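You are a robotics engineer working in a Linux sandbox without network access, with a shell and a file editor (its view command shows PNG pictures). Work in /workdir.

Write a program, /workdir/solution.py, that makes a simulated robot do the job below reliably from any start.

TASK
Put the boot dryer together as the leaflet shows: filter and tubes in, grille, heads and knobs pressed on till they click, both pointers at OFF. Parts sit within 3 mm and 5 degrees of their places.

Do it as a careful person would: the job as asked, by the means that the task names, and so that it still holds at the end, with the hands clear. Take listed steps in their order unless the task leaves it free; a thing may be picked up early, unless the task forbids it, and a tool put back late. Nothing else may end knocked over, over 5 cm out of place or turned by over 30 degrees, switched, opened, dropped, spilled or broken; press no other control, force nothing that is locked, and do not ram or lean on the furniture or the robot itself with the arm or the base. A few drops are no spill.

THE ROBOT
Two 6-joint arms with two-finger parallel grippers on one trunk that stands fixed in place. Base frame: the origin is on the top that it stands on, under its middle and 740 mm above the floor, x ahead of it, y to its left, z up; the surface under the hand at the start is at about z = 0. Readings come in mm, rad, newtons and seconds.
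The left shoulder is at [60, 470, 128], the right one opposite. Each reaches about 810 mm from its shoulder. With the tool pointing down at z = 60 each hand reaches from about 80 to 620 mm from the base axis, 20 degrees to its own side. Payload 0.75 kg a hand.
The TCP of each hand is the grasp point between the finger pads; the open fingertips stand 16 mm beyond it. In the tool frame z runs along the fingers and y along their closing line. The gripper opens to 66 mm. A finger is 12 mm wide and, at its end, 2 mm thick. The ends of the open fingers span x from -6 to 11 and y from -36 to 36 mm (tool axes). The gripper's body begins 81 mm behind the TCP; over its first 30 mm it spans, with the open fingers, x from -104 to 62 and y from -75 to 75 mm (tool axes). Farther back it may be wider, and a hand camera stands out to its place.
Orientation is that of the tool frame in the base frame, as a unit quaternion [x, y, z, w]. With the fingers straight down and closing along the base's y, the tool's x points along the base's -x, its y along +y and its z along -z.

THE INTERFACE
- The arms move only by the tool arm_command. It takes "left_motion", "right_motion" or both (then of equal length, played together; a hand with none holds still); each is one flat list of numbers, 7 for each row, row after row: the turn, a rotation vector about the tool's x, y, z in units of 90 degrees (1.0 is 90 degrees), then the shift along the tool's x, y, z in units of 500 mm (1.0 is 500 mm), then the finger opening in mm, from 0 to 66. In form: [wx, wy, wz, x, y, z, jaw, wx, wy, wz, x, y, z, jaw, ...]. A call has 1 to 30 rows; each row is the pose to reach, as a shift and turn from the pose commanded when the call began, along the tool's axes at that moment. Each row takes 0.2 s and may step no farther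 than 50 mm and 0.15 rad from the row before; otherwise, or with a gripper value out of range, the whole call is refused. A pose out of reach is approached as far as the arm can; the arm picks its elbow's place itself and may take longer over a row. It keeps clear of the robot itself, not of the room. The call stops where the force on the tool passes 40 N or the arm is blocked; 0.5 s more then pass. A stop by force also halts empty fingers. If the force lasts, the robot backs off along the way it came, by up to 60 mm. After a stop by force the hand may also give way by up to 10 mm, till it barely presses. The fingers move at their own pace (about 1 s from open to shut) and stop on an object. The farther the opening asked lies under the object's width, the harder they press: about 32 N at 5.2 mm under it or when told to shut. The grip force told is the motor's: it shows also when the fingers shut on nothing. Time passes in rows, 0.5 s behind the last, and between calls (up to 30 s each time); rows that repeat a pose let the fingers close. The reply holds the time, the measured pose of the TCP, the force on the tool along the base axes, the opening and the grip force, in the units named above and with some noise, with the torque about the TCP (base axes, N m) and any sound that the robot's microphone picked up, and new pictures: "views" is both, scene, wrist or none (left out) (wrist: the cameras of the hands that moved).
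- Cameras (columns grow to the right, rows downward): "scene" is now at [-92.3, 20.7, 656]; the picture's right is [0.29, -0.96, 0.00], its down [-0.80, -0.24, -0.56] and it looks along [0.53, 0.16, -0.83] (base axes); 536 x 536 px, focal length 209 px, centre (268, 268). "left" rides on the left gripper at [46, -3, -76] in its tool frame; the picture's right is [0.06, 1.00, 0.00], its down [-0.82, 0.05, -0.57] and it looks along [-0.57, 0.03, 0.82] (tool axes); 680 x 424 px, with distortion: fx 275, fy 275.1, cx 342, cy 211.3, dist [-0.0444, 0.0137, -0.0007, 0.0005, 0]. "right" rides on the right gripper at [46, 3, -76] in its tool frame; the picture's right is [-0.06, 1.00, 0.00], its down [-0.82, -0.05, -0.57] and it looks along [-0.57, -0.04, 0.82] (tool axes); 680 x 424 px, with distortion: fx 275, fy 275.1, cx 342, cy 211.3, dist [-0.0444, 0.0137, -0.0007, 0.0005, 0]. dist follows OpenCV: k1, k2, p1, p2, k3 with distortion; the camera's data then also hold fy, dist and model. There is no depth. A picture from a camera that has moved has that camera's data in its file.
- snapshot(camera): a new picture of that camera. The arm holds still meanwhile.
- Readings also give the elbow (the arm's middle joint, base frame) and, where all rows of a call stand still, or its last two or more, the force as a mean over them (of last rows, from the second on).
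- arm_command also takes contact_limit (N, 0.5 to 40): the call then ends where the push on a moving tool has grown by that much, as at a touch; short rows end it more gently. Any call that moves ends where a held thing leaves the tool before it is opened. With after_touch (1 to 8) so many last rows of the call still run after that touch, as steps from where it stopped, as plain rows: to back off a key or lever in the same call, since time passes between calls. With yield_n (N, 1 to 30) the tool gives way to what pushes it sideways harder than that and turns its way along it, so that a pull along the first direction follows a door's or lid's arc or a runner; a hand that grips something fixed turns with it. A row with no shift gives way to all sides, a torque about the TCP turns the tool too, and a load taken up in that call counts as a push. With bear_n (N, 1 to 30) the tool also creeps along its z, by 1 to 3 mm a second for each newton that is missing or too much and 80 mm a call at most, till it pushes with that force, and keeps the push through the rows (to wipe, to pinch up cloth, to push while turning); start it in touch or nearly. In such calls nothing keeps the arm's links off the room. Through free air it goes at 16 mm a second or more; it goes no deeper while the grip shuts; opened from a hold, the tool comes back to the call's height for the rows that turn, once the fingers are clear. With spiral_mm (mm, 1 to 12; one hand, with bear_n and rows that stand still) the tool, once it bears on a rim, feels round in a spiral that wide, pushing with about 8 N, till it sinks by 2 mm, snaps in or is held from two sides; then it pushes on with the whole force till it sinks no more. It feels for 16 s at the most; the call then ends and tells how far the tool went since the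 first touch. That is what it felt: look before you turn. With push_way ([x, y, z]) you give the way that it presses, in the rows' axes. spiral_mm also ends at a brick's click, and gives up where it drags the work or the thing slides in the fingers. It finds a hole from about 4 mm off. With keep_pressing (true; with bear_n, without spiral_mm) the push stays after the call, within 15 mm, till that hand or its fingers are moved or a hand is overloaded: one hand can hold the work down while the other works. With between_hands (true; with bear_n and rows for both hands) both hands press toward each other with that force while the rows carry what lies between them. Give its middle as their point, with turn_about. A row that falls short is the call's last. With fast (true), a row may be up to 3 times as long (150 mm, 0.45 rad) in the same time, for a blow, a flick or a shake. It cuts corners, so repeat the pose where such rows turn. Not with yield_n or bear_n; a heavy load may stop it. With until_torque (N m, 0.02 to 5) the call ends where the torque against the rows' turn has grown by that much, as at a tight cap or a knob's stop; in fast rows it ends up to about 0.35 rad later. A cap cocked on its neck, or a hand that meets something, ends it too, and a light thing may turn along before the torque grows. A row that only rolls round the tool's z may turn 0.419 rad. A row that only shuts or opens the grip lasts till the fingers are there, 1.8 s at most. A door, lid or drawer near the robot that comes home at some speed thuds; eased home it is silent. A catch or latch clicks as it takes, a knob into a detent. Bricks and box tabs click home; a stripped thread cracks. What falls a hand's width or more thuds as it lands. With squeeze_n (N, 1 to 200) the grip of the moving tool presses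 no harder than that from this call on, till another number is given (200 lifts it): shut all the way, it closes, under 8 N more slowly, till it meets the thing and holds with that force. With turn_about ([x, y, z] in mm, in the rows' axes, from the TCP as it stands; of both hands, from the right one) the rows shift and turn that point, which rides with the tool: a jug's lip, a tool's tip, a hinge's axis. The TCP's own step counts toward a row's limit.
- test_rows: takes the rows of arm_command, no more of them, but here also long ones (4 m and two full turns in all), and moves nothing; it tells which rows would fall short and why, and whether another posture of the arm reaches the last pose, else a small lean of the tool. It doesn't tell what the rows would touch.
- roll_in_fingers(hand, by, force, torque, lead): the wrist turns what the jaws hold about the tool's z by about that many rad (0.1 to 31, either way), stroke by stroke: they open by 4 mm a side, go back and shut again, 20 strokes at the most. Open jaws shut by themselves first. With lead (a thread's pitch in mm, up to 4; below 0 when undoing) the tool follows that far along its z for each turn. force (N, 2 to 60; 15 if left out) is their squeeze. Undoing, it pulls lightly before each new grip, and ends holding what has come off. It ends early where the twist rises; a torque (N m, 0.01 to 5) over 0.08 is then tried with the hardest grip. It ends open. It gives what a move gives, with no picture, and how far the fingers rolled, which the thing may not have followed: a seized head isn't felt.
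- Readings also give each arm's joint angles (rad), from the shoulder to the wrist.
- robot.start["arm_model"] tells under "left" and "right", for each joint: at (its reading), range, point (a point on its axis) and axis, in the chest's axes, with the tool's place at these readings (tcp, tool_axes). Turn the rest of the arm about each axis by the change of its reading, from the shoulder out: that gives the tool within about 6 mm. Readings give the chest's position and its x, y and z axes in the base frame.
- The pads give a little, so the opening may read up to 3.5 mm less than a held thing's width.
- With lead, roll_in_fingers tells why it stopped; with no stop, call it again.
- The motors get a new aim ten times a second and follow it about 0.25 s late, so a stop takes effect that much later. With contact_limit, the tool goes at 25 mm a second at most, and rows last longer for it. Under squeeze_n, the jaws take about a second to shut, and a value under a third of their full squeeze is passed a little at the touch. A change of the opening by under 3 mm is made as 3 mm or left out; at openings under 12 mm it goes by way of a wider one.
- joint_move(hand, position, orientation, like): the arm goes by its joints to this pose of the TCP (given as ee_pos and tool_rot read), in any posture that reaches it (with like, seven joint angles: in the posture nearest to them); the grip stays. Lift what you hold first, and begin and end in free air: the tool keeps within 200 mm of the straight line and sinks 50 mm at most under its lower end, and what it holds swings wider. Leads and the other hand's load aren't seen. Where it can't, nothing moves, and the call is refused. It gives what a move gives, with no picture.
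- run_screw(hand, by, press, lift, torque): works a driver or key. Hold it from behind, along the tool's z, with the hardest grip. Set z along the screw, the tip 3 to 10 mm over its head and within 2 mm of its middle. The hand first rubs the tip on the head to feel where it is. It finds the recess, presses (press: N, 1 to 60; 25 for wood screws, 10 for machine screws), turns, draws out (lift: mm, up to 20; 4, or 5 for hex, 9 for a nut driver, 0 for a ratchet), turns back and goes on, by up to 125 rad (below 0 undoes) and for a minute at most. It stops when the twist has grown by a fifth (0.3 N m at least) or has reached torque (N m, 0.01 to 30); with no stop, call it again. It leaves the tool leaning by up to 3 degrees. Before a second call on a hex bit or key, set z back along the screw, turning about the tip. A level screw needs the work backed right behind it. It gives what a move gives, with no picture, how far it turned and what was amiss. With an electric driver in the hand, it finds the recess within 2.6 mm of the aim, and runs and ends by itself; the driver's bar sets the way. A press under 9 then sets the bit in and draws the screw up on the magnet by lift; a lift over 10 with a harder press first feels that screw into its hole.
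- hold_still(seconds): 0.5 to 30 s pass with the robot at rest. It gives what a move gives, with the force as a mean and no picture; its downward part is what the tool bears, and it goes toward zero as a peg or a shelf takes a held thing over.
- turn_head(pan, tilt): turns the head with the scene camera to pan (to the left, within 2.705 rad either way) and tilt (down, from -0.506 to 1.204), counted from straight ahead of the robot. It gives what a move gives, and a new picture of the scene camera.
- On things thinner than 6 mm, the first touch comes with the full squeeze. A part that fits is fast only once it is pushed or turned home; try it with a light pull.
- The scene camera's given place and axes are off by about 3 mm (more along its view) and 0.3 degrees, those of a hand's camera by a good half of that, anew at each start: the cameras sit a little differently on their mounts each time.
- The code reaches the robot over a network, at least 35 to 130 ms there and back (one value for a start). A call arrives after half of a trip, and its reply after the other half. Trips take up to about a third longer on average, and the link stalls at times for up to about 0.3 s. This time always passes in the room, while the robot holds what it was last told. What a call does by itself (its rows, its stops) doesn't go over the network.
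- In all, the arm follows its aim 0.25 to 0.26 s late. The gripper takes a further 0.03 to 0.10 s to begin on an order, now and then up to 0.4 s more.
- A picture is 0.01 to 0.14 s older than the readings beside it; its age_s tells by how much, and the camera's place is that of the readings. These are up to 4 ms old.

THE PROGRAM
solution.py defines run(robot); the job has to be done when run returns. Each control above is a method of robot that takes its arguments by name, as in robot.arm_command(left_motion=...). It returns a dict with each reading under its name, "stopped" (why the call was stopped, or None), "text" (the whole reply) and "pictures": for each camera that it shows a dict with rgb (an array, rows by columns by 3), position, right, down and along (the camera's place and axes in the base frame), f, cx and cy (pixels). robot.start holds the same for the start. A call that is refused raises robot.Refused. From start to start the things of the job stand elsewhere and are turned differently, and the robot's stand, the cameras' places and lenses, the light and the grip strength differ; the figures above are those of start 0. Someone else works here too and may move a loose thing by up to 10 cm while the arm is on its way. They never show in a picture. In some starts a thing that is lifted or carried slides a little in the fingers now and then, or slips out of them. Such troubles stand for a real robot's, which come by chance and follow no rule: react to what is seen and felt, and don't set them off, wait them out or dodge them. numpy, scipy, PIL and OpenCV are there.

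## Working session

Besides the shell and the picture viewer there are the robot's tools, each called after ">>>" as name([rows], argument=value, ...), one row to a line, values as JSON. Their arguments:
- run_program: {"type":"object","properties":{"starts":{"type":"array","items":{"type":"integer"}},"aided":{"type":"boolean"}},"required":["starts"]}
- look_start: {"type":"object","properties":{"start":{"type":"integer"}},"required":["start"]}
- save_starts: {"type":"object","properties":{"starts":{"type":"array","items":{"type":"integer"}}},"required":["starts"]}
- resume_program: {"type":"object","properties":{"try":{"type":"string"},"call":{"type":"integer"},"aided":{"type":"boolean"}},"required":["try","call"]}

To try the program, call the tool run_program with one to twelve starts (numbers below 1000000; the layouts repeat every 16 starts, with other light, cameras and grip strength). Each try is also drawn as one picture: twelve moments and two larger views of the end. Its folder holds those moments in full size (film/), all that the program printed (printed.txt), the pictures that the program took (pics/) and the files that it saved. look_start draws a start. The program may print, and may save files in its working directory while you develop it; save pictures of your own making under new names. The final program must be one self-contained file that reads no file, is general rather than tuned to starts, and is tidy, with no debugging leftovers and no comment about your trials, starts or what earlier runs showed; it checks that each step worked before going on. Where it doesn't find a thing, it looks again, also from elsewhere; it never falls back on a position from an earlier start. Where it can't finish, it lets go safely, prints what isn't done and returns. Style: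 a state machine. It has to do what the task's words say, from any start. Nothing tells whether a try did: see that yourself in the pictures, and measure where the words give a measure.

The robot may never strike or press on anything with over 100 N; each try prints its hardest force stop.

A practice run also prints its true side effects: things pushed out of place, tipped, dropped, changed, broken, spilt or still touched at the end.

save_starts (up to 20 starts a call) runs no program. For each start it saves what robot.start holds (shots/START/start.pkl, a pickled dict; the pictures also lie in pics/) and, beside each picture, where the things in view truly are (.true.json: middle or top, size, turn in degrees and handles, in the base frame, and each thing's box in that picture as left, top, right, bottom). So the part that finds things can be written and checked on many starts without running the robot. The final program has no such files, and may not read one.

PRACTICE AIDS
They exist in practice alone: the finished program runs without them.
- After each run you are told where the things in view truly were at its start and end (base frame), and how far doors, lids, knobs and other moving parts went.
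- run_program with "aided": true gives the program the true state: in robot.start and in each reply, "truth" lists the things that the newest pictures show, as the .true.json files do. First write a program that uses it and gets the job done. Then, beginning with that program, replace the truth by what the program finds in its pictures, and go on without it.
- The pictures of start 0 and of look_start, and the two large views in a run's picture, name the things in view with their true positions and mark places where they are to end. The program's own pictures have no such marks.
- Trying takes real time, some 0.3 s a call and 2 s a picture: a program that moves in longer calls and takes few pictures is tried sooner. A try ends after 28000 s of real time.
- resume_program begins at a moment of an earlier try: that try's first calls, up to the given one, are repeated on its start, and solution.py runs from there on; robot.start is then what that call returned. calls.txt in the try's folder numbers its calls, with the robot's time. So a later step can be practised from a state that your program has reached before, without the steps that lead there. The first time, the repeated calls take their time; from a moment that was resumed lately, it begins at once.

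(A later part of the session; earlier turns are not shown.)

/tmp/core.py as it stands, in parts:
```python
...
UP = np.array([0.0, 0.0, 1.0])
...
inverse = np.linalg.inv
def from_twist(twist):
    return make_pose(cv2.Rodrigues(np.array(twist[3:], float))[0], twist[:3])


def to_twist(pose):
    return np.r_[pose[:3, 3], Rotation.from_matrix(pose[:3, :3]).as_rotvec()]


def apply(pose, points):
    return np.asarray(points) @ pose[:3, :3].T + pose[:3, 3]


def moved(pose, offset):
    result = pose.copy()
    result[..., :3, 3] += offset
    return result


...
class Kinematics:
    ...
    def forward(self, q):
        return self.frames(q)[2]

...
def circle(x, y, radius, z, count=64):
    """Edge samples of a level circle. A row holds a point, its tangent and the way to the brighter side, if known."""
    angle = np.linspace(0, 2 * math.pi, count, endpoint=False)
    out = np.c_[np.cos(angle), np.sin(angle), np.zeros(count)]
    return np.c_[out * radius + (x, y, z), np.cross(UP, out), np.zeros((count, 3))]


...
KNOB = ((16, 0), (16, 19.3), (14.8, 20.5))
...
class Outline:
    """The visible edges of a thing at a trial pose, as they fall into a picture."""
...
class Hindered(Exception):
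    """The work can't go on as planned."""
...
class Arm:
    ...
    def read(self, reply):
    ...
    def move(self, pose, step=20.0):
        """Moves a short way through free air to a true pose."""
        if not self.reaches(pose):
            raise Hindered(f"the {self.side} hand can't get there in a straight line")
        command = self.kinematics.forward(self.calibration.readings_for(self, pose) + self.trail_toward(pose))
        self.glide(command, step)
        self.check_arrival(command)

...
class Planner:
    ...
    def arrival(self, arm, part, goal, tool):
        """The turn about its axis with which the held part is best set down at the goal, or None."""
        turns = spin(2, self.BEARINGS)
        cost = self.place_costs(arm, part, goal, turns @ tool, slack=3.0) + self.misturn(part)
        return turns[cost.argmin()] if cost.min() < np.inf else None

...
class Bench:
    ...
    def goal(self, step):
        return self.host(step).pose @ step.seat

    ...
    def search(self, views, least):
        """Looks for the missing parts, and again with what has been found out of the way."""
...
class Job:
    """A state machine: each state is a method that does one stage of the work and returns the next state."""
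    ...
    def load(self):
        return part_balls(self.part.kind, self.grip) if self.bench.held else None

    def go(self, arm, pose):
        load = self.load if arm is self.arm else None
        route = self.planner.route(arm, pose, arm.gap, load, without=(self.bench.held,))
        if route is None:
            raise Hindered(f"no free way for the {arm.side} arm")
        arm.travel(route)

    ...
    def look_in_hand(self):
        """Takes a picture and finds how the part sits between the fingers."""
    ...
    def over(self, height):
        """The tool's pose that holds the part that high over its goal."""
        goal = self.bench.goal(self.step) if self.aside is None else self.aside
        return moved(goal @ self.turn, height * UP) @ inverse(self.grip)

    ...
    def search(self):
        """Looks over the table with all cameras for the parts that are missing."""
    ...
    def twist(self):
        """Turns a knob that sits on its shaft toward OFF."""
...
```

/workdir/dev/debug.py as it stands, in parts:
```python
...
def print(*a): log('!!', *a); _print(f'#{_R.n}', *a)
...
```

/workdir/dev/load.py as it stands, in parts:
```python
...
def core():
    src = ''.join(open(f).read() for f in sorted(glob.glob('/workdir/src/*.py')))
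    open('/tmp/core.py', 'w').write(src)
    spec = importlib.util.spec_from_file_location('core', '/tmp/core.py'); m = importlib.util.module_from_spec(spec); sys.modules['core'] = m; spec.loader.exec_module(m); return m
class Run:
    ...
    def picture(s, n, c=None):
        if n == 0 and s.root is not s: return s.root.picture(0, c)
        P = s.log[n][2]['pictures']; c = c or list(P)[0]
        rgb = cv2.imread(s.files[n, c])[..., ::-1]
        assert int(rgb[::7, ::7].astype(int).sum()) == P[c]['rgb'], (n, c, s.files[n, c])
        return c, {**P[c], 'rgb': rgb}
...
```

```bash
cd /workdir && python3 dev/freeze.py 069_start526 163 lift && cat src/e_arm.py | sed -n 1,250p
```

```text
# ---------------------------------------------------------------- where the hands truly are

class Calibration:
    """A Kalman filter over the errors of both arms and the poses of the dryer and of the part being watched.

    An arm's errors are its joint offsets, its sag, a shift of its base, its camera's mount, and a rest that
    fades as the hand travels.
    """
    REST = np.array([0.6] * 3 + [0.25 * DEG] * 3)
    ARM = np.r_[0.012, 0.012, 0.02, 0.05, 0.05, 0.05, 0.005, 0.012, 0.012, 0.012, 5, 5, 3, 1.2, 1.2, 1.5,
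                0.004, 0.004, 0.004, REST]
    SLOTS = {"left": slice(0, 25), "right": slice(25, 50), "dryer": slice(50, 56), "part": slice(56, 62)}

    def __init__(self):
        self.state = np.zeros(62)
        self.covariance = spread(*self.ARM, *self.ARM, *np.ones(12))
        self.watched = {}

    def true_pose(self, arm, q, errors=None):
        errors = self.state[self.SLOTS[arm.side]] if errors is None else errors
        tool = arm.kinematics.forward(q + self.joint_errors(arm, q, errors))
        return moved(tool, errors[10:13]) @ from_twist(errors[13:19] + errors[19:])

    @staticmethod
    def joint_errors(arm, q, errors):
        return errors[:6] + np.r_[0, errors[6:10] * arm.kinematics.gravity(q), 0]

    def readings_for(self, arm, pose):
        errors = self.state[self.SLOTS[arm.side]]
        true = q = arm.kinematics.solve(moved(pose @ inverse(from_twist(errors[13:19] + errors[19:])), -errors[10:13]))
        for _ in range(2):
            q = true - self.joint_errors(arm, q, errors)
        return q

    def travelled(self, arm, distance):
        rest = np.arange(62)[self.SLOTS[arm.side]][19:]
        kept = math.exp(-distance / 300)
        self.state[rest] *= kept
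        self.covariance[rest] *= kept
        self.covariance[:, rest] *= kept
        self.covariance[rest, rest] += (1 - kept ** 2) * self.REST ** 2

    def forget(self, arm):
        self.reset(arm.side, spread(*self.ARM))

    def watch(self, slot, thing, covariance):
        """Starts afresh on a thing whose pose is known that well."""
        self.watched[slot] = thing
        self.reset(slot, covariance)

    def reset(self, slot, covariance):
        span = self.SLOTS[slot]
        self.state[span] = 0
        self.covariance[span] = 0
        self.covariance[:, span] = 0
        self.covariance[span, span] = covariance

    def loosen(self, slot, covariance):
        self.covariance[self.SLOTS[slot], self.SLOTS[slot]] += covariance

    def expectation(self, arm, slot):
        """How the errors show as a twist of the watched thing, seen from the hand, and how large that may be."""
        span, pose = self.SLOTS[arm.side], self.watched[slot].pose
        errors = self.state[span]
        back = inverse(pose) @ self.true_pose(arm, arm.q)
        jacobian = np.zeros((6, 62))
        jacobian[:, self.SLOTS[slot]] = np.eye(6)
        jacobian[:, span] = np.array([to_twist(back @ inverse(self.true_pose(arm, arm.q, errors + nudge)) @ pose)
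                                      for nudge in np.eye(25) * 1e-4]).T / 1e-4
        return jacobian, jacobian @ self.covariance @ jacobian.T

    def update(self, jacobian, expected, fit):
        gain = self.covariance @ jacobian.T @ inverse(expected)
        self.state += gain @ fit.twist
        self.covariance -= gain @ (expected - fit.covariance) @ gain.T
        self.covariance = (self.covariance + self.covariance.T) / 2
        for slot, thing in self.watched.items():
            thing.pose = thing.pose @ from_twist(self.state[self.SLOTS[slot]])
            self.state[self.SLOTS[slot]] = 0


# ---------------------------------------------------------------- moving an arm

OPEN = 66.0
PAD = 8.0


class Hindered(Exception):
    """The work can't go on as planned."""


class Slipped(Hindered):
    """The held part has left the fingers."""


class Arm:
    """One arm. Its soft joints trail the command by their sag and by their friction, which both are allowed for."""
    SAG = np.array([0, 0.008, 0, 0, 0.004, 0])
    FRICTION = np.array([0.0025, 0.008, 0.005, 0.001, 0.002, 0.002])
    STIFFNESS = np.array([270, 270, 270, 90, 90, 90]) * 1000.0

    def __init__(self, robot, side, calibration):
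        self.robot, self.side, self.calibration = robot, side, calibration
        start = robot.start
        self.kinematics = Kinematics(start["arm_model"][side], np.round(start["chest position"]))
        self.q = None
        self.read(start)
        self.command = self.reading.copy()
        self.drag = np.zeros(6)
        self.jaw = min(self.gap, OPEN)
        self.clicked = self.calibrated = False
        self.rest = self.kinematics.solve(shift(300, self.kinematics.shoulder[1] * 1.1, 350) @ spin(1, math.pi))
        self.view = View(start["pictures"][side])
        self.mount = inverse(self.reading) @ self.view.pose

    def read(self, reply):
        side, before = self.side, self.q
        self.reading = make_pose(Rotation.from_quat(reply[side + "_tool_rot"]).as_matrix(), reply[side + "_ee_pos"])
        self.q = self.kinematics.solve(self.reading)
        self.gap = reply[side + "_finger_gap"]
        self.force = np.array(reply[side + "_contact_force"])
        if before is not None:
            self.calibration.travelled(self, 1 + np.abs(self.q - before) @ (300, 300, 300, 100, 100, 50))

    @property
    def pose(self):
        return self.calibration.true_pose(self, self.q)

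    @property
    def parked(self):
        return np.abs(self.q - self.rest).max() < 0.2

    def margin(self, q):
        """How far true joint angles are from the limits that the plans keep to."""
        return self.kinematics.margin(q - self.calibration.state[Calibration.SLOTS[self.side]][:6])

    def play(self, poses, **options):
        """Commands the poses, one for each row, in the readings' own frame."""
        for first in range(0, len(poses), 30):
            batch, rows = poses[first:first + 30], []
            trail = self.kinematics.solve(self.command) - self.q - self.drag
            for pose in batch:
                twist = to_twist(inverse(self.command) @ pose)
                rows += [*(twist[3:] / (math.pi / 2)), *(twist[:3] / 500), self.jaw]
            reply = self.robot.arm_command(**{self.side + "_motion": [float(value) for value in rows]}, **options)
            self.read(reply)
            for sound in re.findall(r"\b(snap|pop)\b", "".join(re.findall("heard:.*", reply["text"]))):
                self.clicked = sound == "snap"
            for change in np.diff(self.kinematics.solve(np.array([self.command, *batch])), axis=0):
                self.drag = np.clip(self.drag + change, -self.FRICTION, self.FRICTION)
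            self.command = batch[-1]
            if "now the measured one" in reply["text"]:
                self.command = self.reading.copy()
            elif "out of reach" in reply["text"]:
                self.command = self.kinematics.forward(self.q + trail + self.drag)
            if reply["stopped"] and "left the tool" in reply["stopped"]:
                raise Slipped("the part slipped out of the fingers")
            if reply["stopped"]:
                raise Hindered(f"the {self.side} arm was stopped: {reply['stopped']}")

    def check_arrival(self, command):
        """A stretched arm may hang well below its command in free air, so that counts for less."""
        x, y, z = (self.kinematics.forward(self.q - self.SAG + self.drag) - command)[:3, 3]
        if math.hypot(x, y, max(z, -0.55 * z)) > 19:
            raise Hindered(f"the {self.side} arm is held up")

    def glide(self, goal, step=20.0, rest=1):
        """Takes the command along a straight line."""
        twist = to_twist(inverse(self.command) @ goal)
        count = max(1, math.ceil(max(np.linalg.norm(twist[:3]) / step, np.linalg.norm(twist[3:]) / 0.1)))
        self.play([self.command @ from_twist(twist * (row + 1) / count) for row in range(count)] + [goal] * rest)

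    def travel(self, route):
        """Runs through joint readings on straight lines in joint space, easing in and out at each."""
        poses, start = [], self.kinematics.solve(self.command)
        for goal in route:
            goal, count = goal - self.SAG + self.FRICTION * np.sign(goal - start), 1
            while True:
                share = np.linspace(0, 1, count + 1)
                share -= 0.6 * np.sin(2 * math.pi * share) / (2 * math.pi)
                leg = self.kinematics.forward(start + share[:, None] * (goal - start))
                steps = inverse(leg[:-1]) @ leg[1:]
                if (np.linalg.norm(steps[:, :3, 3], axis=1).max() < 32 and np.abs(goal - start).max() / count < 0.12
                        and Rotation.from_matrix(steps[:, :3, :3]).magnitude().max() < 0.13):
                    break
                count += 1
            poses += [*leg[1:], leg[-1]]
            start = goal
        self.play(poses)
        self.check_arrival(poses[-1])

    def trail_toward(self, pose):
        """How far the joints will trail their command on the way to a true pose."""
        way = self.calibration.readings_for(self, pose) - self.q
        turnover = (self.FRICTION * np.sign(way) - self.drag) * np.minimum(np.abs(way) / 0.005, 1)
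        return self.kinematics.solve(self.command) - self.q + turnover

    def reaches(self, pose):
        """Whether the hand can go to a true pose in a straight line."""
        goal = self.calibration.readings_for(self, pose)
        return (lean(inverse(self.pose) @ pose) < 0.5 and np.abs(goal - self.q).max() < 1.2
                and self.kinematics.margin(goal) > -0.25)

    def move(self, pose, step=20.0):
        """Moves a short way through free air to a true pose."""
        if not self.reaches(pose):
            raise Hindered(f"the {self.side} hand can't get there in a straight line")
        command = self.kinematics.forward(self.calibration.readings_for(self, pose) + self.trail_toward(pose))
        self.glide(command, step)
        self.check_arrival(command)

    def settle(self, pose, point, across, tries=5):
        """Moves to a true pose and corrects till a point of the tool's frame is that near its place, sideways."""
        for _ in range(tries):
            self.move(pose)
            miss = apply(self.pose, point) - apply(pose, point)
            if np.hypot(*miss[:2]) < across and abs(miss[2]) < 1.5:
                break

    def push(self, pose, trail, force):
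        """Aims at a true pose with the trail of free air, and loads the joints so that the pads press straight down."""
        goal = self.calibration.readings_for(self, pose)
        heights = (self.kinematics.forward(goal + 1e-4 * np.eye(7, 6, -1)) @ (0, 0, PAD, 1))[:, 2]
        torque = -force * (heights[1:] - heights[0]) / 1e-4
        self.glide(self.kinematics.forward(goal + trail + torque / self.STIFFNESS), step=6)

    def relax(self):
        """Takes the command back to where the arm is, so that it presses on nothing."""
        self.glide(self.kinematics.forward(self.q - self.SAG), step=8)
        self.drag[:] = 0

    def set_jaw(self, opening):
        self.jaw = opening
        self.play([self.command], squeeze_n=200)

    def ease_grip(self):
        """Lets the fingers press so lightly, till they are next set, that they can slide along what they hold."""
        self.play([self.command] * 2, squeeze_n=2)

    def look(self):
        self.view = view = View(self.robot.snapshot(camera=self.side)["pictures"][self.side])
        self.reading = view.pose @ inverse(self.mount)
        self.q = self.kinematics.solve(self.reading)
        view.pose = self.pose @ self.mount
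        view.cover_fingers(self.mount, self.gap)
        return view
```

```bash
cd /workdir && cat > dev/t526.py <<'EOF'
import sys, json, pickle, types
sys.path.insert(0, 'dev')
from load import *
m = core()
class Robot:
    class Refused(Exception): pass
    def snapshot(s, camera):
        return {'pictures': {camera: s.pic}}
robot = Robot()
def pic(f):
    p = json.load(open(f + '.json')); p['rgb'] = cv2.imread(f + '.png')[..., ::-1]; return p
def thaw(path):
    kinds = {k.name: k for k in vars(m).values() if isinstance(k, m.Kind) or k is m.HOUSING or k is m.LEAFLET}
    class U(pickle.Unpickler):
        def persistent_load(s, i): return robot if i == 'robot' else kinds[i[5:]]
        def find_class(s, mod, name): return getattr(m, name) if mod == 'frozen' else super().find_class(mod, name)
    return U(open(path, 'rb')).load()
if __name__ == '__main__':
    ft = m.fit_thing
    def fit(view, thing, cov):
        f = ft(view, thing, cov)
        print('   fit', f and (round(f.matched, 2), f.count, round(f.score, 3), f.twist[:3], np.degrees(f.twist[3:])))
        return f
    m.fit_thing = fit
    rng = np.random.default_rng(1)
    for k in range(12):
        j = thaw('/tmp/frozen_069_start526_163.pkl')
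        robot.pic = pic('runs/068_start526/pics/195_left')
        if k: j.grip = j.grip @ m.from_twist(rng.normal(size=6) * (1, 0, 1.5, 0, .01, 0))
        g = j.grip.copy()
        j.look_in_hand()
        turn = j.planner.arrival(j.arm, j.part, j.bench.goal(j.step), m.inverse(j.grip))
        d = m.to_twist(m.inverse(g) @ j.grip)
        print(k, 'pads', m.apply(m.inverse(j.grip), m.PAD * m.UP), 'tips', j.fingertips, d[:3], np.degrees(d[3:]), turn is not None)
EOF
python3 dev/t526.py
```

```text
   fit (0.82, 85, np.float64(0.277), array([ 1.32, -2.51,  3.5 ]), array([-0.77,  0.15, -0.04]))
   fit (0.81, 83, np.float64(0.348), array([ 1.38, -2.84,  3.8 ]), array([-1.04,  0.12, -0.07]))
0 pads [-1.57  0.97  7.05] tips -2.8096190772082252 [ 1.38 -2.84  3.8 ] [-1.04  0.11 -0.4 ] False
   fit (0.8, 85, np.float64(0.289), array([ 0.91, -2.52,  3.03]), array([-0.78, -0.09, -0.04]))
   fit (0.8, 84, np.float64(0.352), array([ 0.98, -2.84,  3.33]), array([-1.03, -0.26, -0.06]))
1 pads [-1.57  0.98  7.04] tips -2.8279640185132564 [ 0.98 -2.84  3.33] [-1.03 -0.27 -0.36] False
   fit (0.8, 85, np.float64(0.278), array([ 1.84, -2.53,  2.99]), array([-0.79,  0.18, -0.04]))
   fit (0.74, 84, np.float64(0.33), array([ 1.94, -2.83,  3.28]), array([-0.88, -0.27, -0.09]))
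2 pads [-1.55  0.99  7.04] tips -2.795028671773034 [ 1.94 -2.83  3.28] [-0.88 -0.28 -0.35] False
   fit (0.81, 85, np.float64(0.237), array([ 2.02, -2.4 ,  4.14]), array([-0.66,  0.06, -0.04]))
   fit (0.76, 86, np.float64(0.321), array([ 2.21, -2.76,  4.52]), array([-0.51, -1.16, -0.1 ]))
3 pads [-1.52  0.97  7.08] tips -2.6755531994798147 [ 2.21 -2.76  4.52] [-0.51 -1.16 -0.25] False
   fit (0.79, 85, np.float64(0.249), array([ 1.95, -2.37,  3.42]), array([-0.65, -0.16, -0.05]))
   fit (0.8, 83, np.float64(0.336), array([ 2.06, -2.8 ,  3.79]), array([-0.95, -0.45, -0.1 ]))
4 pads [-1.55  0.95  7.07] tips -2.782818920817668 [ 2.06 -2.8   3.79] [-0.95 -0.45 -0.38] False
   fit (0.49, 82, np.float64(0.073), array([ 3.71, -1.14,  2.67]), array([-0.69, -0.04, -0.06]))
   fit (0.59, 108, np.float64(0.257), array([ 4.45,  2.92, -0.35]), array([-0.18, -0.1 , -0.15]))
   fit (0.38, 125, np.float64(0.133), array([ 3.75, 11.76,  5.51]), array([12.01, -1.42, -0.09]))
   fit (0.35, 133, np.float64(0.126), array([3.3 , 7.55, 5.14]), array([-12.29,   1.27,  -0.19]))
   fit (0.61, 80, np.float64(0.177), array([ 4.01, -3.52, -7.48]), array([-5.38, -1.66, -0.18]))
5 pads [-1.9  -4.68 11.44] tips 1.723051283982965 [ 4.45  2.92 -0.35] [-0.18 -0.1  -0.15] True
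   fit (0.8, 85, np.float64(0.274), array([-0.8 , -2.52,  4.07]), array([-0.78, -0.04, -0.02]))
   fit (0.8, 85, np.float64(0.352), array([-0.77, -2.85,  4.39]), array([-1.01, -0.15,  0.01]))
6 pads [-1.59  0.99  7.02] tips -2.840117123777677 [-0.77 -2.85  4.39] [-1.01 -0.15 -0.33] False
   fit (0.79, 84, np.float64(0.268), array([ 1.94, -2.55,  3.28]), array([-0.68,  0.23, -0.03]))
   fit (0.75, 85, np.float64(0.331), array([ 2.05, -2.82,  3.56]), array([-0.71, -0.28, -0.08]))
7 pads [-1.56  0.99  7.05] tips -2.742217241545932 [ 2.05 -2.82  3.56] [-0.71 -0.29 -0.44] False
   fit (0.81, 85, np.float64(0.272), array([ 1.38, -2.5 ,  3.65]), array([-0.77,  0.19, -0.04]))
   fit (0.8, 84, np.float64(0.349), array([ 1.45, -2.85,  3.96]), array([-1.05,  0.12, -0.07]))
8 pads [-1.58  0.98  7.04] tips -2.824316230932748 [ 1.45 -2.85  3.96] [-1.05  0.12 -0.4 ] False
   fit (0.82, 85, np.float64(0.298), array([ 0.69, -2.54,  3.06]), array([-0.8 , -0.04, -0.04]))
   fit (0.81, 84, np.float64(0.354), array([ 0.74, -2.85,  3.34]), array([-1.05, -0.15, -0.05]))
9 pads [-1.58  0.99  7.03] tips -2.8345624185914193 [ 0.74 -2.85  3.34] [-1.05 -0.15 -0.34] False
   fit (0.8, 83, np.float64(0.306), array([ 0.57, -2.62,  2.22]), array([-0.79,  0.29, -0.02]))
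   fit (0.81, 83, np.float64(0.354), array([ 0.57, -2.86,  2.45]), array([-1.03,  0.6 , -0.03]))
10 pads [-1.59  1.    7.04] tips -2.82156711069012 [ 0.57 -2.86  2.45] [-1.04  0.59 -0.44] False
   fit (0.58, 92, np.float64(0.246), array([1.58, 1.79, 1.69]), array([-1.13,  0.04, -0.03]))
   fit (0.76, 86, np.float64(0.324), array([ 1.42, -2.77,  5.27]), array([-0.53, -1.22, -0.07]))
11 pads [-1.53  0.97  7.08] tips -2.675720105773573 [ 1.42 -2.77  5.27] [-0.53 -1.22 -0.31] False
```

```bash
cd /workdir && cat > /tmp/v.py <<'EOF'
import sys; sys.path.insert(0,'dev')
from t526 import *
R = Run('069_start526')
ims=[]
for name in ('068', '069'):
    j = thaw('/tmp/frozen_069_start526_163.pkl')
    robot.pic = pic('runs/068_start526/pics/195_left') if name=='068' else R.picture(165)[1]
    g0=j.grip.copy()
    v = j.look_in_hand()
    for g in (None, g0, j.grip):
        im = np.ascontiguousarray(robot.pic['rgb'][..., ::-1]); S=4
        im = cv2.resize(im, None, fx=S, fy=S, interpolation=cv2.INTER_CUBIC)
        if g is not None:
            o = m.Outline(v, j.part, j.arm.pose @ g)
            for p in o.pixels: cv2.circle(im, tuple(np.round((p+.5)*S-.5).astype(int)), 1, (255,0,255), -1)
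        ims.append(im[120*S:255*S, 280*S:400*S])
cv2.imwrite('/tmp/a.png', np.vstack([np.hstack(ims[:3]), np.hstack(ims[3:])]))
EOF
python3 /tmp/v.py
```

```text
(no output)
```

View /tmp/a.png

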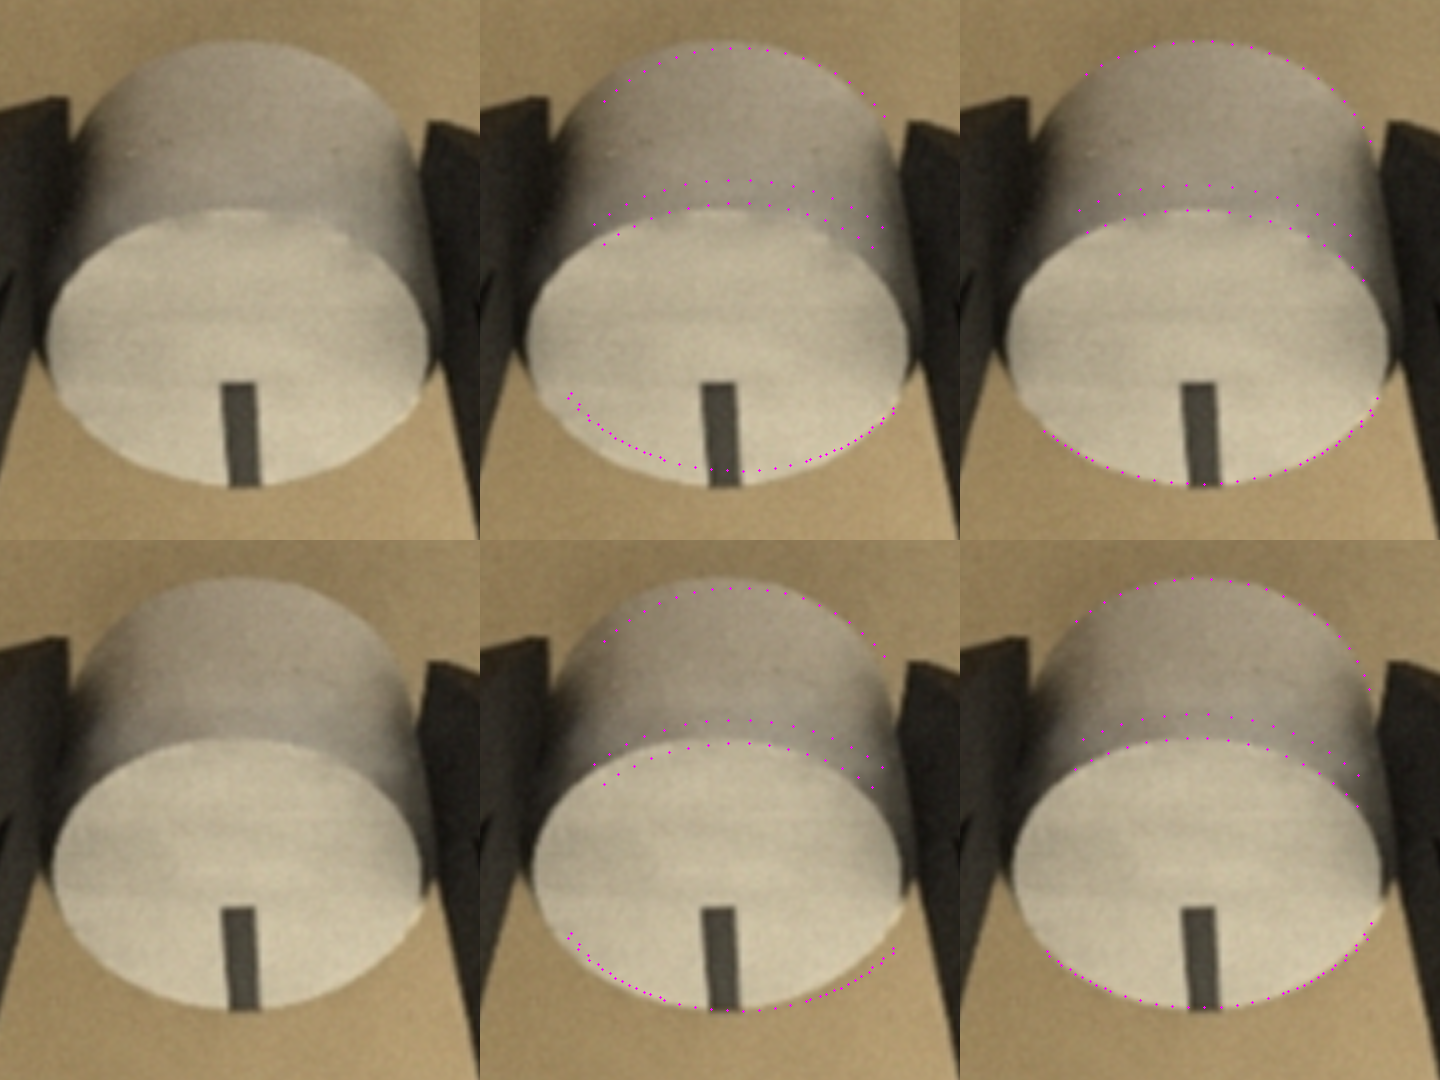

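```bash
cd /workdir && cat > dev/tips.py <<'EOF'
import re, glob, sys, math, collections, numpy as np
np.set_printoptions(precision=1, suppress=True, linewidth=200)
D = collections.defaultdict(list)
for f in sorted(glob.glob('runs/0[3-9]*/trace.txt')):
    tilt = None; st = None
    for l in open(f):
        mm = re.search(r'APPROACH (\w+) (.*)@.* lean (\d+) .* tilt (-?\d+)', l)
        if mm: tilt = int(mm[4]); kind = mm[2]; ln = int(mm[3])
        mm = re.search(r'^#\d+ t=\S+ cpu=\d+ (\w+)', l)
        if mm: st = mm[1]
        mm = re.search(r'pads in part \[\s*(\S+)\s+(\S+)\s+(\S+?)\s*\]', l)
        if mm and st == 'LIFT' and ln < 10:
            t = math.radians(tilt); z = float(mm[3]) - 8 * math.cos(t) - 11 * math.sin(t)
            D[kind].append((z, f.split('/')[1]))
for k, v in D.items():
    a = np.array([x[0] for x in v]); print(k, len(a), np.percentile(a, [0, 1, 5, 25, 50, 75, 95, 99, 100]), [(round(z, 1), n) for z, n in sorted(v)[:5]])
EOF
python3 dev/tips.py
```

```text
air filter 144 [ 6.6  7.4  8.1  8.8  9.2  9.8 10.3 10.7 11.4] [(6.6, '044_start409'), (7.2, '047_start454'), (7.7, '032_start78'), (7.9, '039_start141'), (8.0, '039_start139')]
filter grille 144 [3.9 4.4 5.2 5.9 6.3 7.1 7.8 8.2 8.7] [(3.9, '036_start128'), (4.2, '044_start406'), (4.6, '039_start141'), (5.0, '032_start104'), (5.1, '039_start146')]
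heat knob 145 [-0.6  0.2  1.5  2.5  3.3  4.1  5.3  5.9  6.2] [(-0.6, '066_start493'), (0.1, '056_start464'), (0.3, '032_start77'), (0.8, '039_start140'), (1.1, '067_start511')]
timer knob 144 [0.3 1.1 2.  3.  3.5 4.1 5.  5.7 7. ] [(0.3, '069_start526'), (1.0, '047_start462'), (1.3, '043_start334'), (1.4, '067_start519'), (1.7, '043_start307')]
glove tube 276 [45.5 46.7 47.8 49.7 66.6 67.5 68.5 69.2 70.1] [(45.5, '066_start502'), (46.6, '039_start139'), (46.6, '043_start144'), (46.8, '056_start467'), (47.1, '056_start463')]
boot tube 287 [ 96.5  97.2  98.   99.4 117.2 120.9 122.4 123.4 124.1] [(96.5, '044_start402'), (96.8, '032_start101'), (96.9, '067_start508'), (97.2, '030_start67'), (97.2, '030_start75')]
glove head 296 [ 9.2 10.8 11.5 12.4 13.  13.5 14.4 15.1 15.9] [(9.2, '066_start500'), (9.5, '047_start461'), (10.6, '036_start126'), (10.8, '044_start404'), (10.9, '039_start144')]
boot head 298 [10.5 11.3 13.6 14.6 15.3 15.9 16.9 18.4 45.1] [(10.5, '067_start511'), (11.0, '046_start443'), (11.2, '036_start124'), (11.3, '036_start132'), (11.7, '044_start411')]
```

```bash
cd /workdir && python3 - <<'EOF'
import sys; sys.path.insert(0,'dev'); from sub import sub
sub('h_', '''        """Sets the held part down at a free spot of the table."""
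        arm, part = self.arm, self.part
        for rest in ([] if self.aside is None else [self.aside]) + self.planner.rests(part):
            self.aside, self.turn = rest, self.planner.arrival(arm, part, rest, inverse(self.grip))
            if self.turn is not None:
                break
        else:
            raise Hindered(f"there is no place for the {part.kind.name}")
        self.go(arm, self.over(45))
        self.look_in_hand()
        arm.move(self.over(20))
        arm.move(self.over(8))
''', '''        """Sets the held part down at a free spot of the table, or as near to it as the hand lets the part come."""
        arm, part = self.arm, self.part
        rests = ([] if self.aside is None else [self.aside]) + self.planner.rests(part)
        for short, rest in itertools.product((0, 8, 25), rests):
            self.aside, self.turn = rest, self.planner.arrival(arm, part, moved(rest, short * UP), inverse(self.grip))
            if self.turn is not None:
                break
        else:
            raise Hindered(f"there is no place for the {part.kind.name}")
        self.go(arm, self.over(short + 45))
        self.look_in_hand()
        arm.move(self.over(short + 20))
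        arm.move(self.over(short + 8))
''')
sub('b_', '"red", KNOB, (5,)', '"red", KNOB, (6,)')
sub('b_', '"white", KNOB, (5,)', '"white", KNOB, (6,)')
EOF
cat dev/ext459.py | head -20; cat dev/build.sh; cp /tmp/frozen_069_start526_163.pkl dev/
(echo "THAW = ('/workdir/dev/frozen_069_start526_163.pkl', 'resumed')"; cat dev/thaw.py; cat <<'EOF'
def resumed(j):
    a = j.arm; a.read(j.robot.start); a.command = a.kinematics.forward(a.q - a.SAG - a.FRICTION * np.array([0, 1, 0, 0, 0, 0])); a.jaw = 0
    j.look_in_hand()
    return j.deliver
Job.resumed = resumed
EOF
) > dev/ext526.py; dev/build.sh dev dev/ext526.py
```

```text
THAW = ('/workdir/dev/frozen_047_start459_557.pkl', 'verify')

import pickle as _pickle
def _thaw(self, robot):
    kinds = {k.name: k for k in globals().values() if isinstance(k, Kind) or k is HOUSING or k is LEAFLET}
    class U(_pickle.Unpickler):
        def persistent_load(s, i): return robot if i == 'robot' else kinds[i[5:]]
        def find_class(s, mod, name): return globals()[name] if mod == 'frozen' else super().find_class(mod, name)
    self.__dict__.update(U(open(THAW[0], 'rb')).load().__dict__)
    Job.stow = lambda j: getattr(j, THAW[1])
Job.__init__ = _thaw
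def _thaw2(self, robot):
    _thaw(self, robot); self.checked = []
    for step in list(self.bench.steps):
        if step.below and step.part: self.bench.join(step)
Job.__init__ = _thaw2
#!/bin/bash
# build.sh [dev|final] [ext.py]
cd /workdir
if [ "$1" = final ]; then cat src/*.py > solution.py; else cat src/*.py $2 dev/debug.py | sed 's/^            found.append(part)$/            found.append(part); part.rating = max(ratings)/' > solution.py; fi
python3 -c "import solution"
```

>>> resume_program(try="068_start526", call=167)

```text
start 526: the program ran to its end; ended at 1107 s after 540 calls; force stops 0; side effects: none; picture: runs/070_start526/film.png
truly, at the start (base frame, mm): dryer base middle [400.0, 113.0, 44.0], turned -91.0 degrees; air filter middle [146.0, 269.0, 11.0], turned -97.0 degrees; boot tube middle [339.0, 413.0, 83.0], turned 56.0 degrees; boot tube middle [449.0, 338.0, 83.0], turned 1.0 degrees; glove tube middle [271.0, 383.0, 55.0], turned 73.0 degrees; glove tube middle [227.0, 198.0, 55.0], turned 58.0 degrees; filter grille middle [256.0, 80.0, 14.0], turned 88.0 degrees; heat knob middle [98.0, -40.0, 11.0], turned 77.0 degrees; timer knob middle [165.0, -117.0, 11.0], turned -167.0 degrees; boot head middle [78.0, 184.0, 25.0], turned -8.0 degrees; boot head middle [35.0, 273.0, 25.0], turned -93.0 degrees; glove head middle [214.0, -53.0, 23.0], turned 14.0 degrees; glove head middle [124.0, 84.0, 23.0], turned -157.0 degrees
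truly, at the end (base frame, mm): dryer base middle [400.0, 113.0, 44.0], turned -91.0 degrees; boot tube middle [443.0, 52.0, 149.0], turned 41.0 degrees; boot tube middle [446.0, 172.0, 149.0], turned -19.0 degrees; glove tube middle [408.0, 236.0, 121.0], turned 1.0 degrees; glove tube middle [402.0, -11.0, 121.0], turned 68.0 degrees; filter grille middle [364.0, 114.0, 80.0], turned 58.0 degrees; heat knob middle [355.0, 182.0, 77.0], turned -90.0 degrees; timer knob middle [353.0, 46.0, 77.0], turned -91.0 degrees; boot head middle [446.0, 172.0, 240.0], turned 81.0 degrees; boot head middle [443.0, 52.0, 240.0], turned 68.0 degrees; glove head middle [408.0, 236.0, 183.0], turned 50.0 degrees; glove head middle [402.0, -11.0, 183.0], turned 148.0 degrees
#401 approach: the boot head isn't where it was
#540 The boot dryer is put together.
calls 540 cpu 52
```

```bash
cd /workdir && sed -n 1,75p runs/070_start526/trace.txt | cut -c1-170
```

```text
   #1 fit timer knob: m=0.80 n=83 s=0.27 d=[ 1.3 -2.4  3.4] [-0.7  0.1 -0. ]
   #1 fit timer knob: m=0.80 n=81 s=0.35 d=[ 1.4 -2.8  3.8] [-1.   0.1 -0.1]
   pads in part [-1.6  1.   7. ] gap 30.1 timer knob@[ 163.7 -117.1   55.6] lean 2 yaw -166.6 
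#1 t=0 cpu=1 CARRY
#1 t=0 cpu=1 PUT_ASIDE
   #3 fit timer knob: m=0.80 n=81 s=0.45 d=[0.1 0.  0.1] [0.2 0.  0. ]
   #3 fit timer knob: m=0.79 n=81 s=0.45 d=[0.  0.  0.1] [0.3 0.1 0. ]
   pads in part [-1.6  1.   6.9] gap 30.1 timer knob@[128.5 -93.4  74.4] lean 1 yaw -60.5 
   #6 push 0 h=8.9 off [-0.1  2.2] F [-0.1 -6.2  0.8] gap 30.1
   #7 push 0 h=1.6 off [0.1 2.3] F [-0.4 -3.9  4.4] gap 30.1
   #8 push 0 h=1.4 off [0.3 1.5] F [-0.9 -2.4 11.7] gap 30.1
#12 t=285.4 cpu=1 SURVEY
   #15 fit-scene dryer base: m=0.94 n=509 s=0.56 d=[-0.2  0.3  0. ] [0.  0.  0.2]
#15 t=295.9 cpu=2 CALIBRATE
#15 t=295.9 cpu=2 CHOOSE
#15 t=295.9 cpu=2 APPROACH left timer knob@[130.  -90.   10.2] lean 0 yaw -60.0 tilt 10 aside=False
   #18 fit timer knob: m=0.70 n=175 s=0.36 d=[-1.9  1.4  0.2] [ 0.   0.3 -0. ]
   #19 fit-scene dryer base: m=0.94 n=463 s=0.56 d=[-0.3  0.3  0. ] [0.  0.  0.2]
#19 t=307.0 cpu=2 TAKE
   #21 fit timer knob: m=0.77 n=175 s=0.38 d=[-0.2 -0.2 -0. ] [0.  0.3 0. ]
   settled [-0.7 -1.3 -0. ] [ 0.1 -0.1 -0.1] #23
   settled [ 0.2 -0.6  0.3] [ 0.2  0.1 -0.4] #27
#28 t=317.2 cpu=2 LIFT
   #30 fit timer knob: m=0.75 n=100 s=0.35 d=[-1.9 -0.7  0.9] [0.2 1.  0. ]
   #30 fit timer knob: m=0.73 n=100 s=0.36 d=[-2.  -0.7  1. ] [0.1 1.1 0. ]
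   pads in part [ 3.1  0.1 15.5] gap 30.8 timer knob@[128.6 -85.1  44.7] lean 3 yaw -55.6 
#30 t=318.7 cpu=3 CARRY
   #32 fit timer knob: m=0.80 n=100 s=0.42 d=[-0.1  0.   0.1] [0.3 0.2 0. ]
   #32 fit timer knob: m=0.78 n=101 s=0.42 d=[-0.1  0.1  0.1] [0.4 0.1 0. ]
   pads in part [ 3.2  0.1 15.4] gap 30.8 timer knob@[355.8  43.8 149.6] lean 1 yaw -91.7 
   #32 fit dryer base: m=0.94 n=170 s=0.51 d=[-0.7  0.9 -0.1] [0.1 0.  0.1]
#32 t=323.5 cpu=3 ALIGN
   #35 fit timer knob: m=0.82 n=100 s=0.44 d=[-0.1  0.   0.1] [ 0.2 -0.1  0. ]
   #35 fit timer knob: m=0.83 n=100 s=0.44 d=[-0.1  0.   0.1] [ 0.3 -0.2  0. ]
   pads in part [ 3.3  0.1 15.3] gap 30.8 timer knob@[355.2  45.  107.4] lean 1 yaw -90.9 
   #35 fit dryer base: m=0.93 n=123 s=0.50 d=[ 0.2  0.3 -0.1] [ 0.  -0.  -0.1]
   settled [ 0.3  0.3 -1.9] [0.2 0.1 0.3] #41
#41 t=333.3 cpu=3 PRESS
   #42 push 0 h=13.4 off [ 1.  -0.7] F [ 1.7 -2.8  1.6] gap 30.8
   #43 push 0 h=10.3 off [-0.   0.3] F [ 1.8 -1.8  6.3] gap 30.8
   #44 push 0 h=10.2 off [-0.   0.4] F [0.8 1.  9.6] gap 30.8
   #45 push 4 h=10.1 off [-0.1  0.4] F [-0.6  2.   4.2] gap 30.8
   #46 push 7 h=5.2 off [-0.   1.6] F [ 1.7 -0.9  1.6] gap 30.8
   #47 push 2 h=4.4 off [0.4 1.1] F [ 1.3 -0.3  2.3] gap 30.8
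   #48 push 6 h=1.9 off [0.3 1.3] F [-0.8  0.9  6.1] gap 30.8
   #49 push 3 h=1.8 off [0.3 1.2] F [-0.4  2.4  8.7] gap 30.8
   #50 push 7 h=1.7 off [0.3 1.3] F [ 0.6  2.1 12.6] gap 30.8
   #51 push 10 h=1.6 off [0.3 1.3] F [-3.1  6.1 13.7] gap 30.8
   #52 push 14 h=1.4 off [0.2 1.3] F [ 0.7  2.2 16.3] gap 30.8
   #53 push 17 h=1.4 off [0.2 1.3] F [ 0.2  1.4 18. ] gap 30.8
   #54 t=347.5 arm_command {} | heard: snap
   #54 push 21 h=0.4 off [0.  1.6] F [ 1.2 -0.5 24.6] gap 30.8
#55 t=349.5 cpu=3 RELEASE
#57 t=352.9 cpu=3 VERIFY
   #58 fit dryer base: m=0.96 n=165 s=0.53 d=[-0.3  0.3  0.1] [0.1 0.  0.1]
   #58 fit timer knob: m=0.77 n=175 s=0.43 d=[-0.1 -0.2 -0.1] [-0.3  1.2 -0. ]
   RESULT timer knob@[354.9  46.8  76.1] lean 1 yaw -90.9 rel [-0.1 -0.2 -0.1] survey turn 0.2 
#58 t=352.9 cpu=4 SURVEY
   #60 fit-scene dryer base: m=0.94 n=493 s=0.56 d=[ 0.3 -0.3  0. ] [0.  0.  0.1]
#60 t=360.0 cpu=4 CALIBRATE
#60 t=360.0 cpu=4 CHOOSE
#60 t=360.0 cpu=5 APPROACH left glove tube@[230.1 198.2  55. ] lean 0 yaw 0.0 tilt 20 aside=False
   #62 fit glove tube: m=0.91 n=375 s=0.49 d=[-1.  -0.6  1.1] [-0.6 -0.4  0. ]
   #63 fit-scene dryer base: m=0.94 n=360 s=0.57 d=[ 0.5 -0.4  0. ] [0.  0.  0.1]
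#63 t=367.8 cpu=5 TAKE
   #65 fit glove tube: m=0.90 n=370 s=0.46 d=[-0.1 -0.5  0.1] [-0.2 -0.1 -0. ]
   settled [-0.4 -0.3 -1.4] [ 0.2 -0.1  0.1] #66
   settled [ 0.1 -0.5  1. ] [-0.2 -0.1  0.4] #68
#69 t=375.1 cpu=5 LIFT
   #71 fit glove tube: m=0.67 n=298 s=0.34 d=[ 0.1  0.1 -0.7] [ 0.6 -1.3 -0. ]
   #71 fit glove tube: m=0.56 n=305 s=0.29 d=[-0.1  0.3 -0. ] [ 0.2 -1.2  0. ]
   #71 fit glove tube: m=0.44 n=324 s=0.24 d=[ 0.1  0.1 10.8] [4.3 1.7 0. ]
   #71 fit glove tube: m=0.29 n=350 s=0.09 d=[ 1.9 -1.9 14.9] [ 7.5  5.5 -0. ]
   #71 fit glove tube: m=0.41 n=245 s=0.17 d=[-4.2  4.9 -2.8] [10.8  7.7 -0. ]
   pads in part [ 1.3  0.6 61.6] gap 29.4 glove tube@[226.4 198.3  97.8] lean 1 yaw 0.3 
```

```bash
cd /workdir && rm -rf /tmp/src_v26 && cp -r src /tmp/src_v26 && dev/build.sh final && python3 dev/lint.py && cp solution.py /tmp/final_v5.py && dev/build.sh dev
```

```text
[]
```

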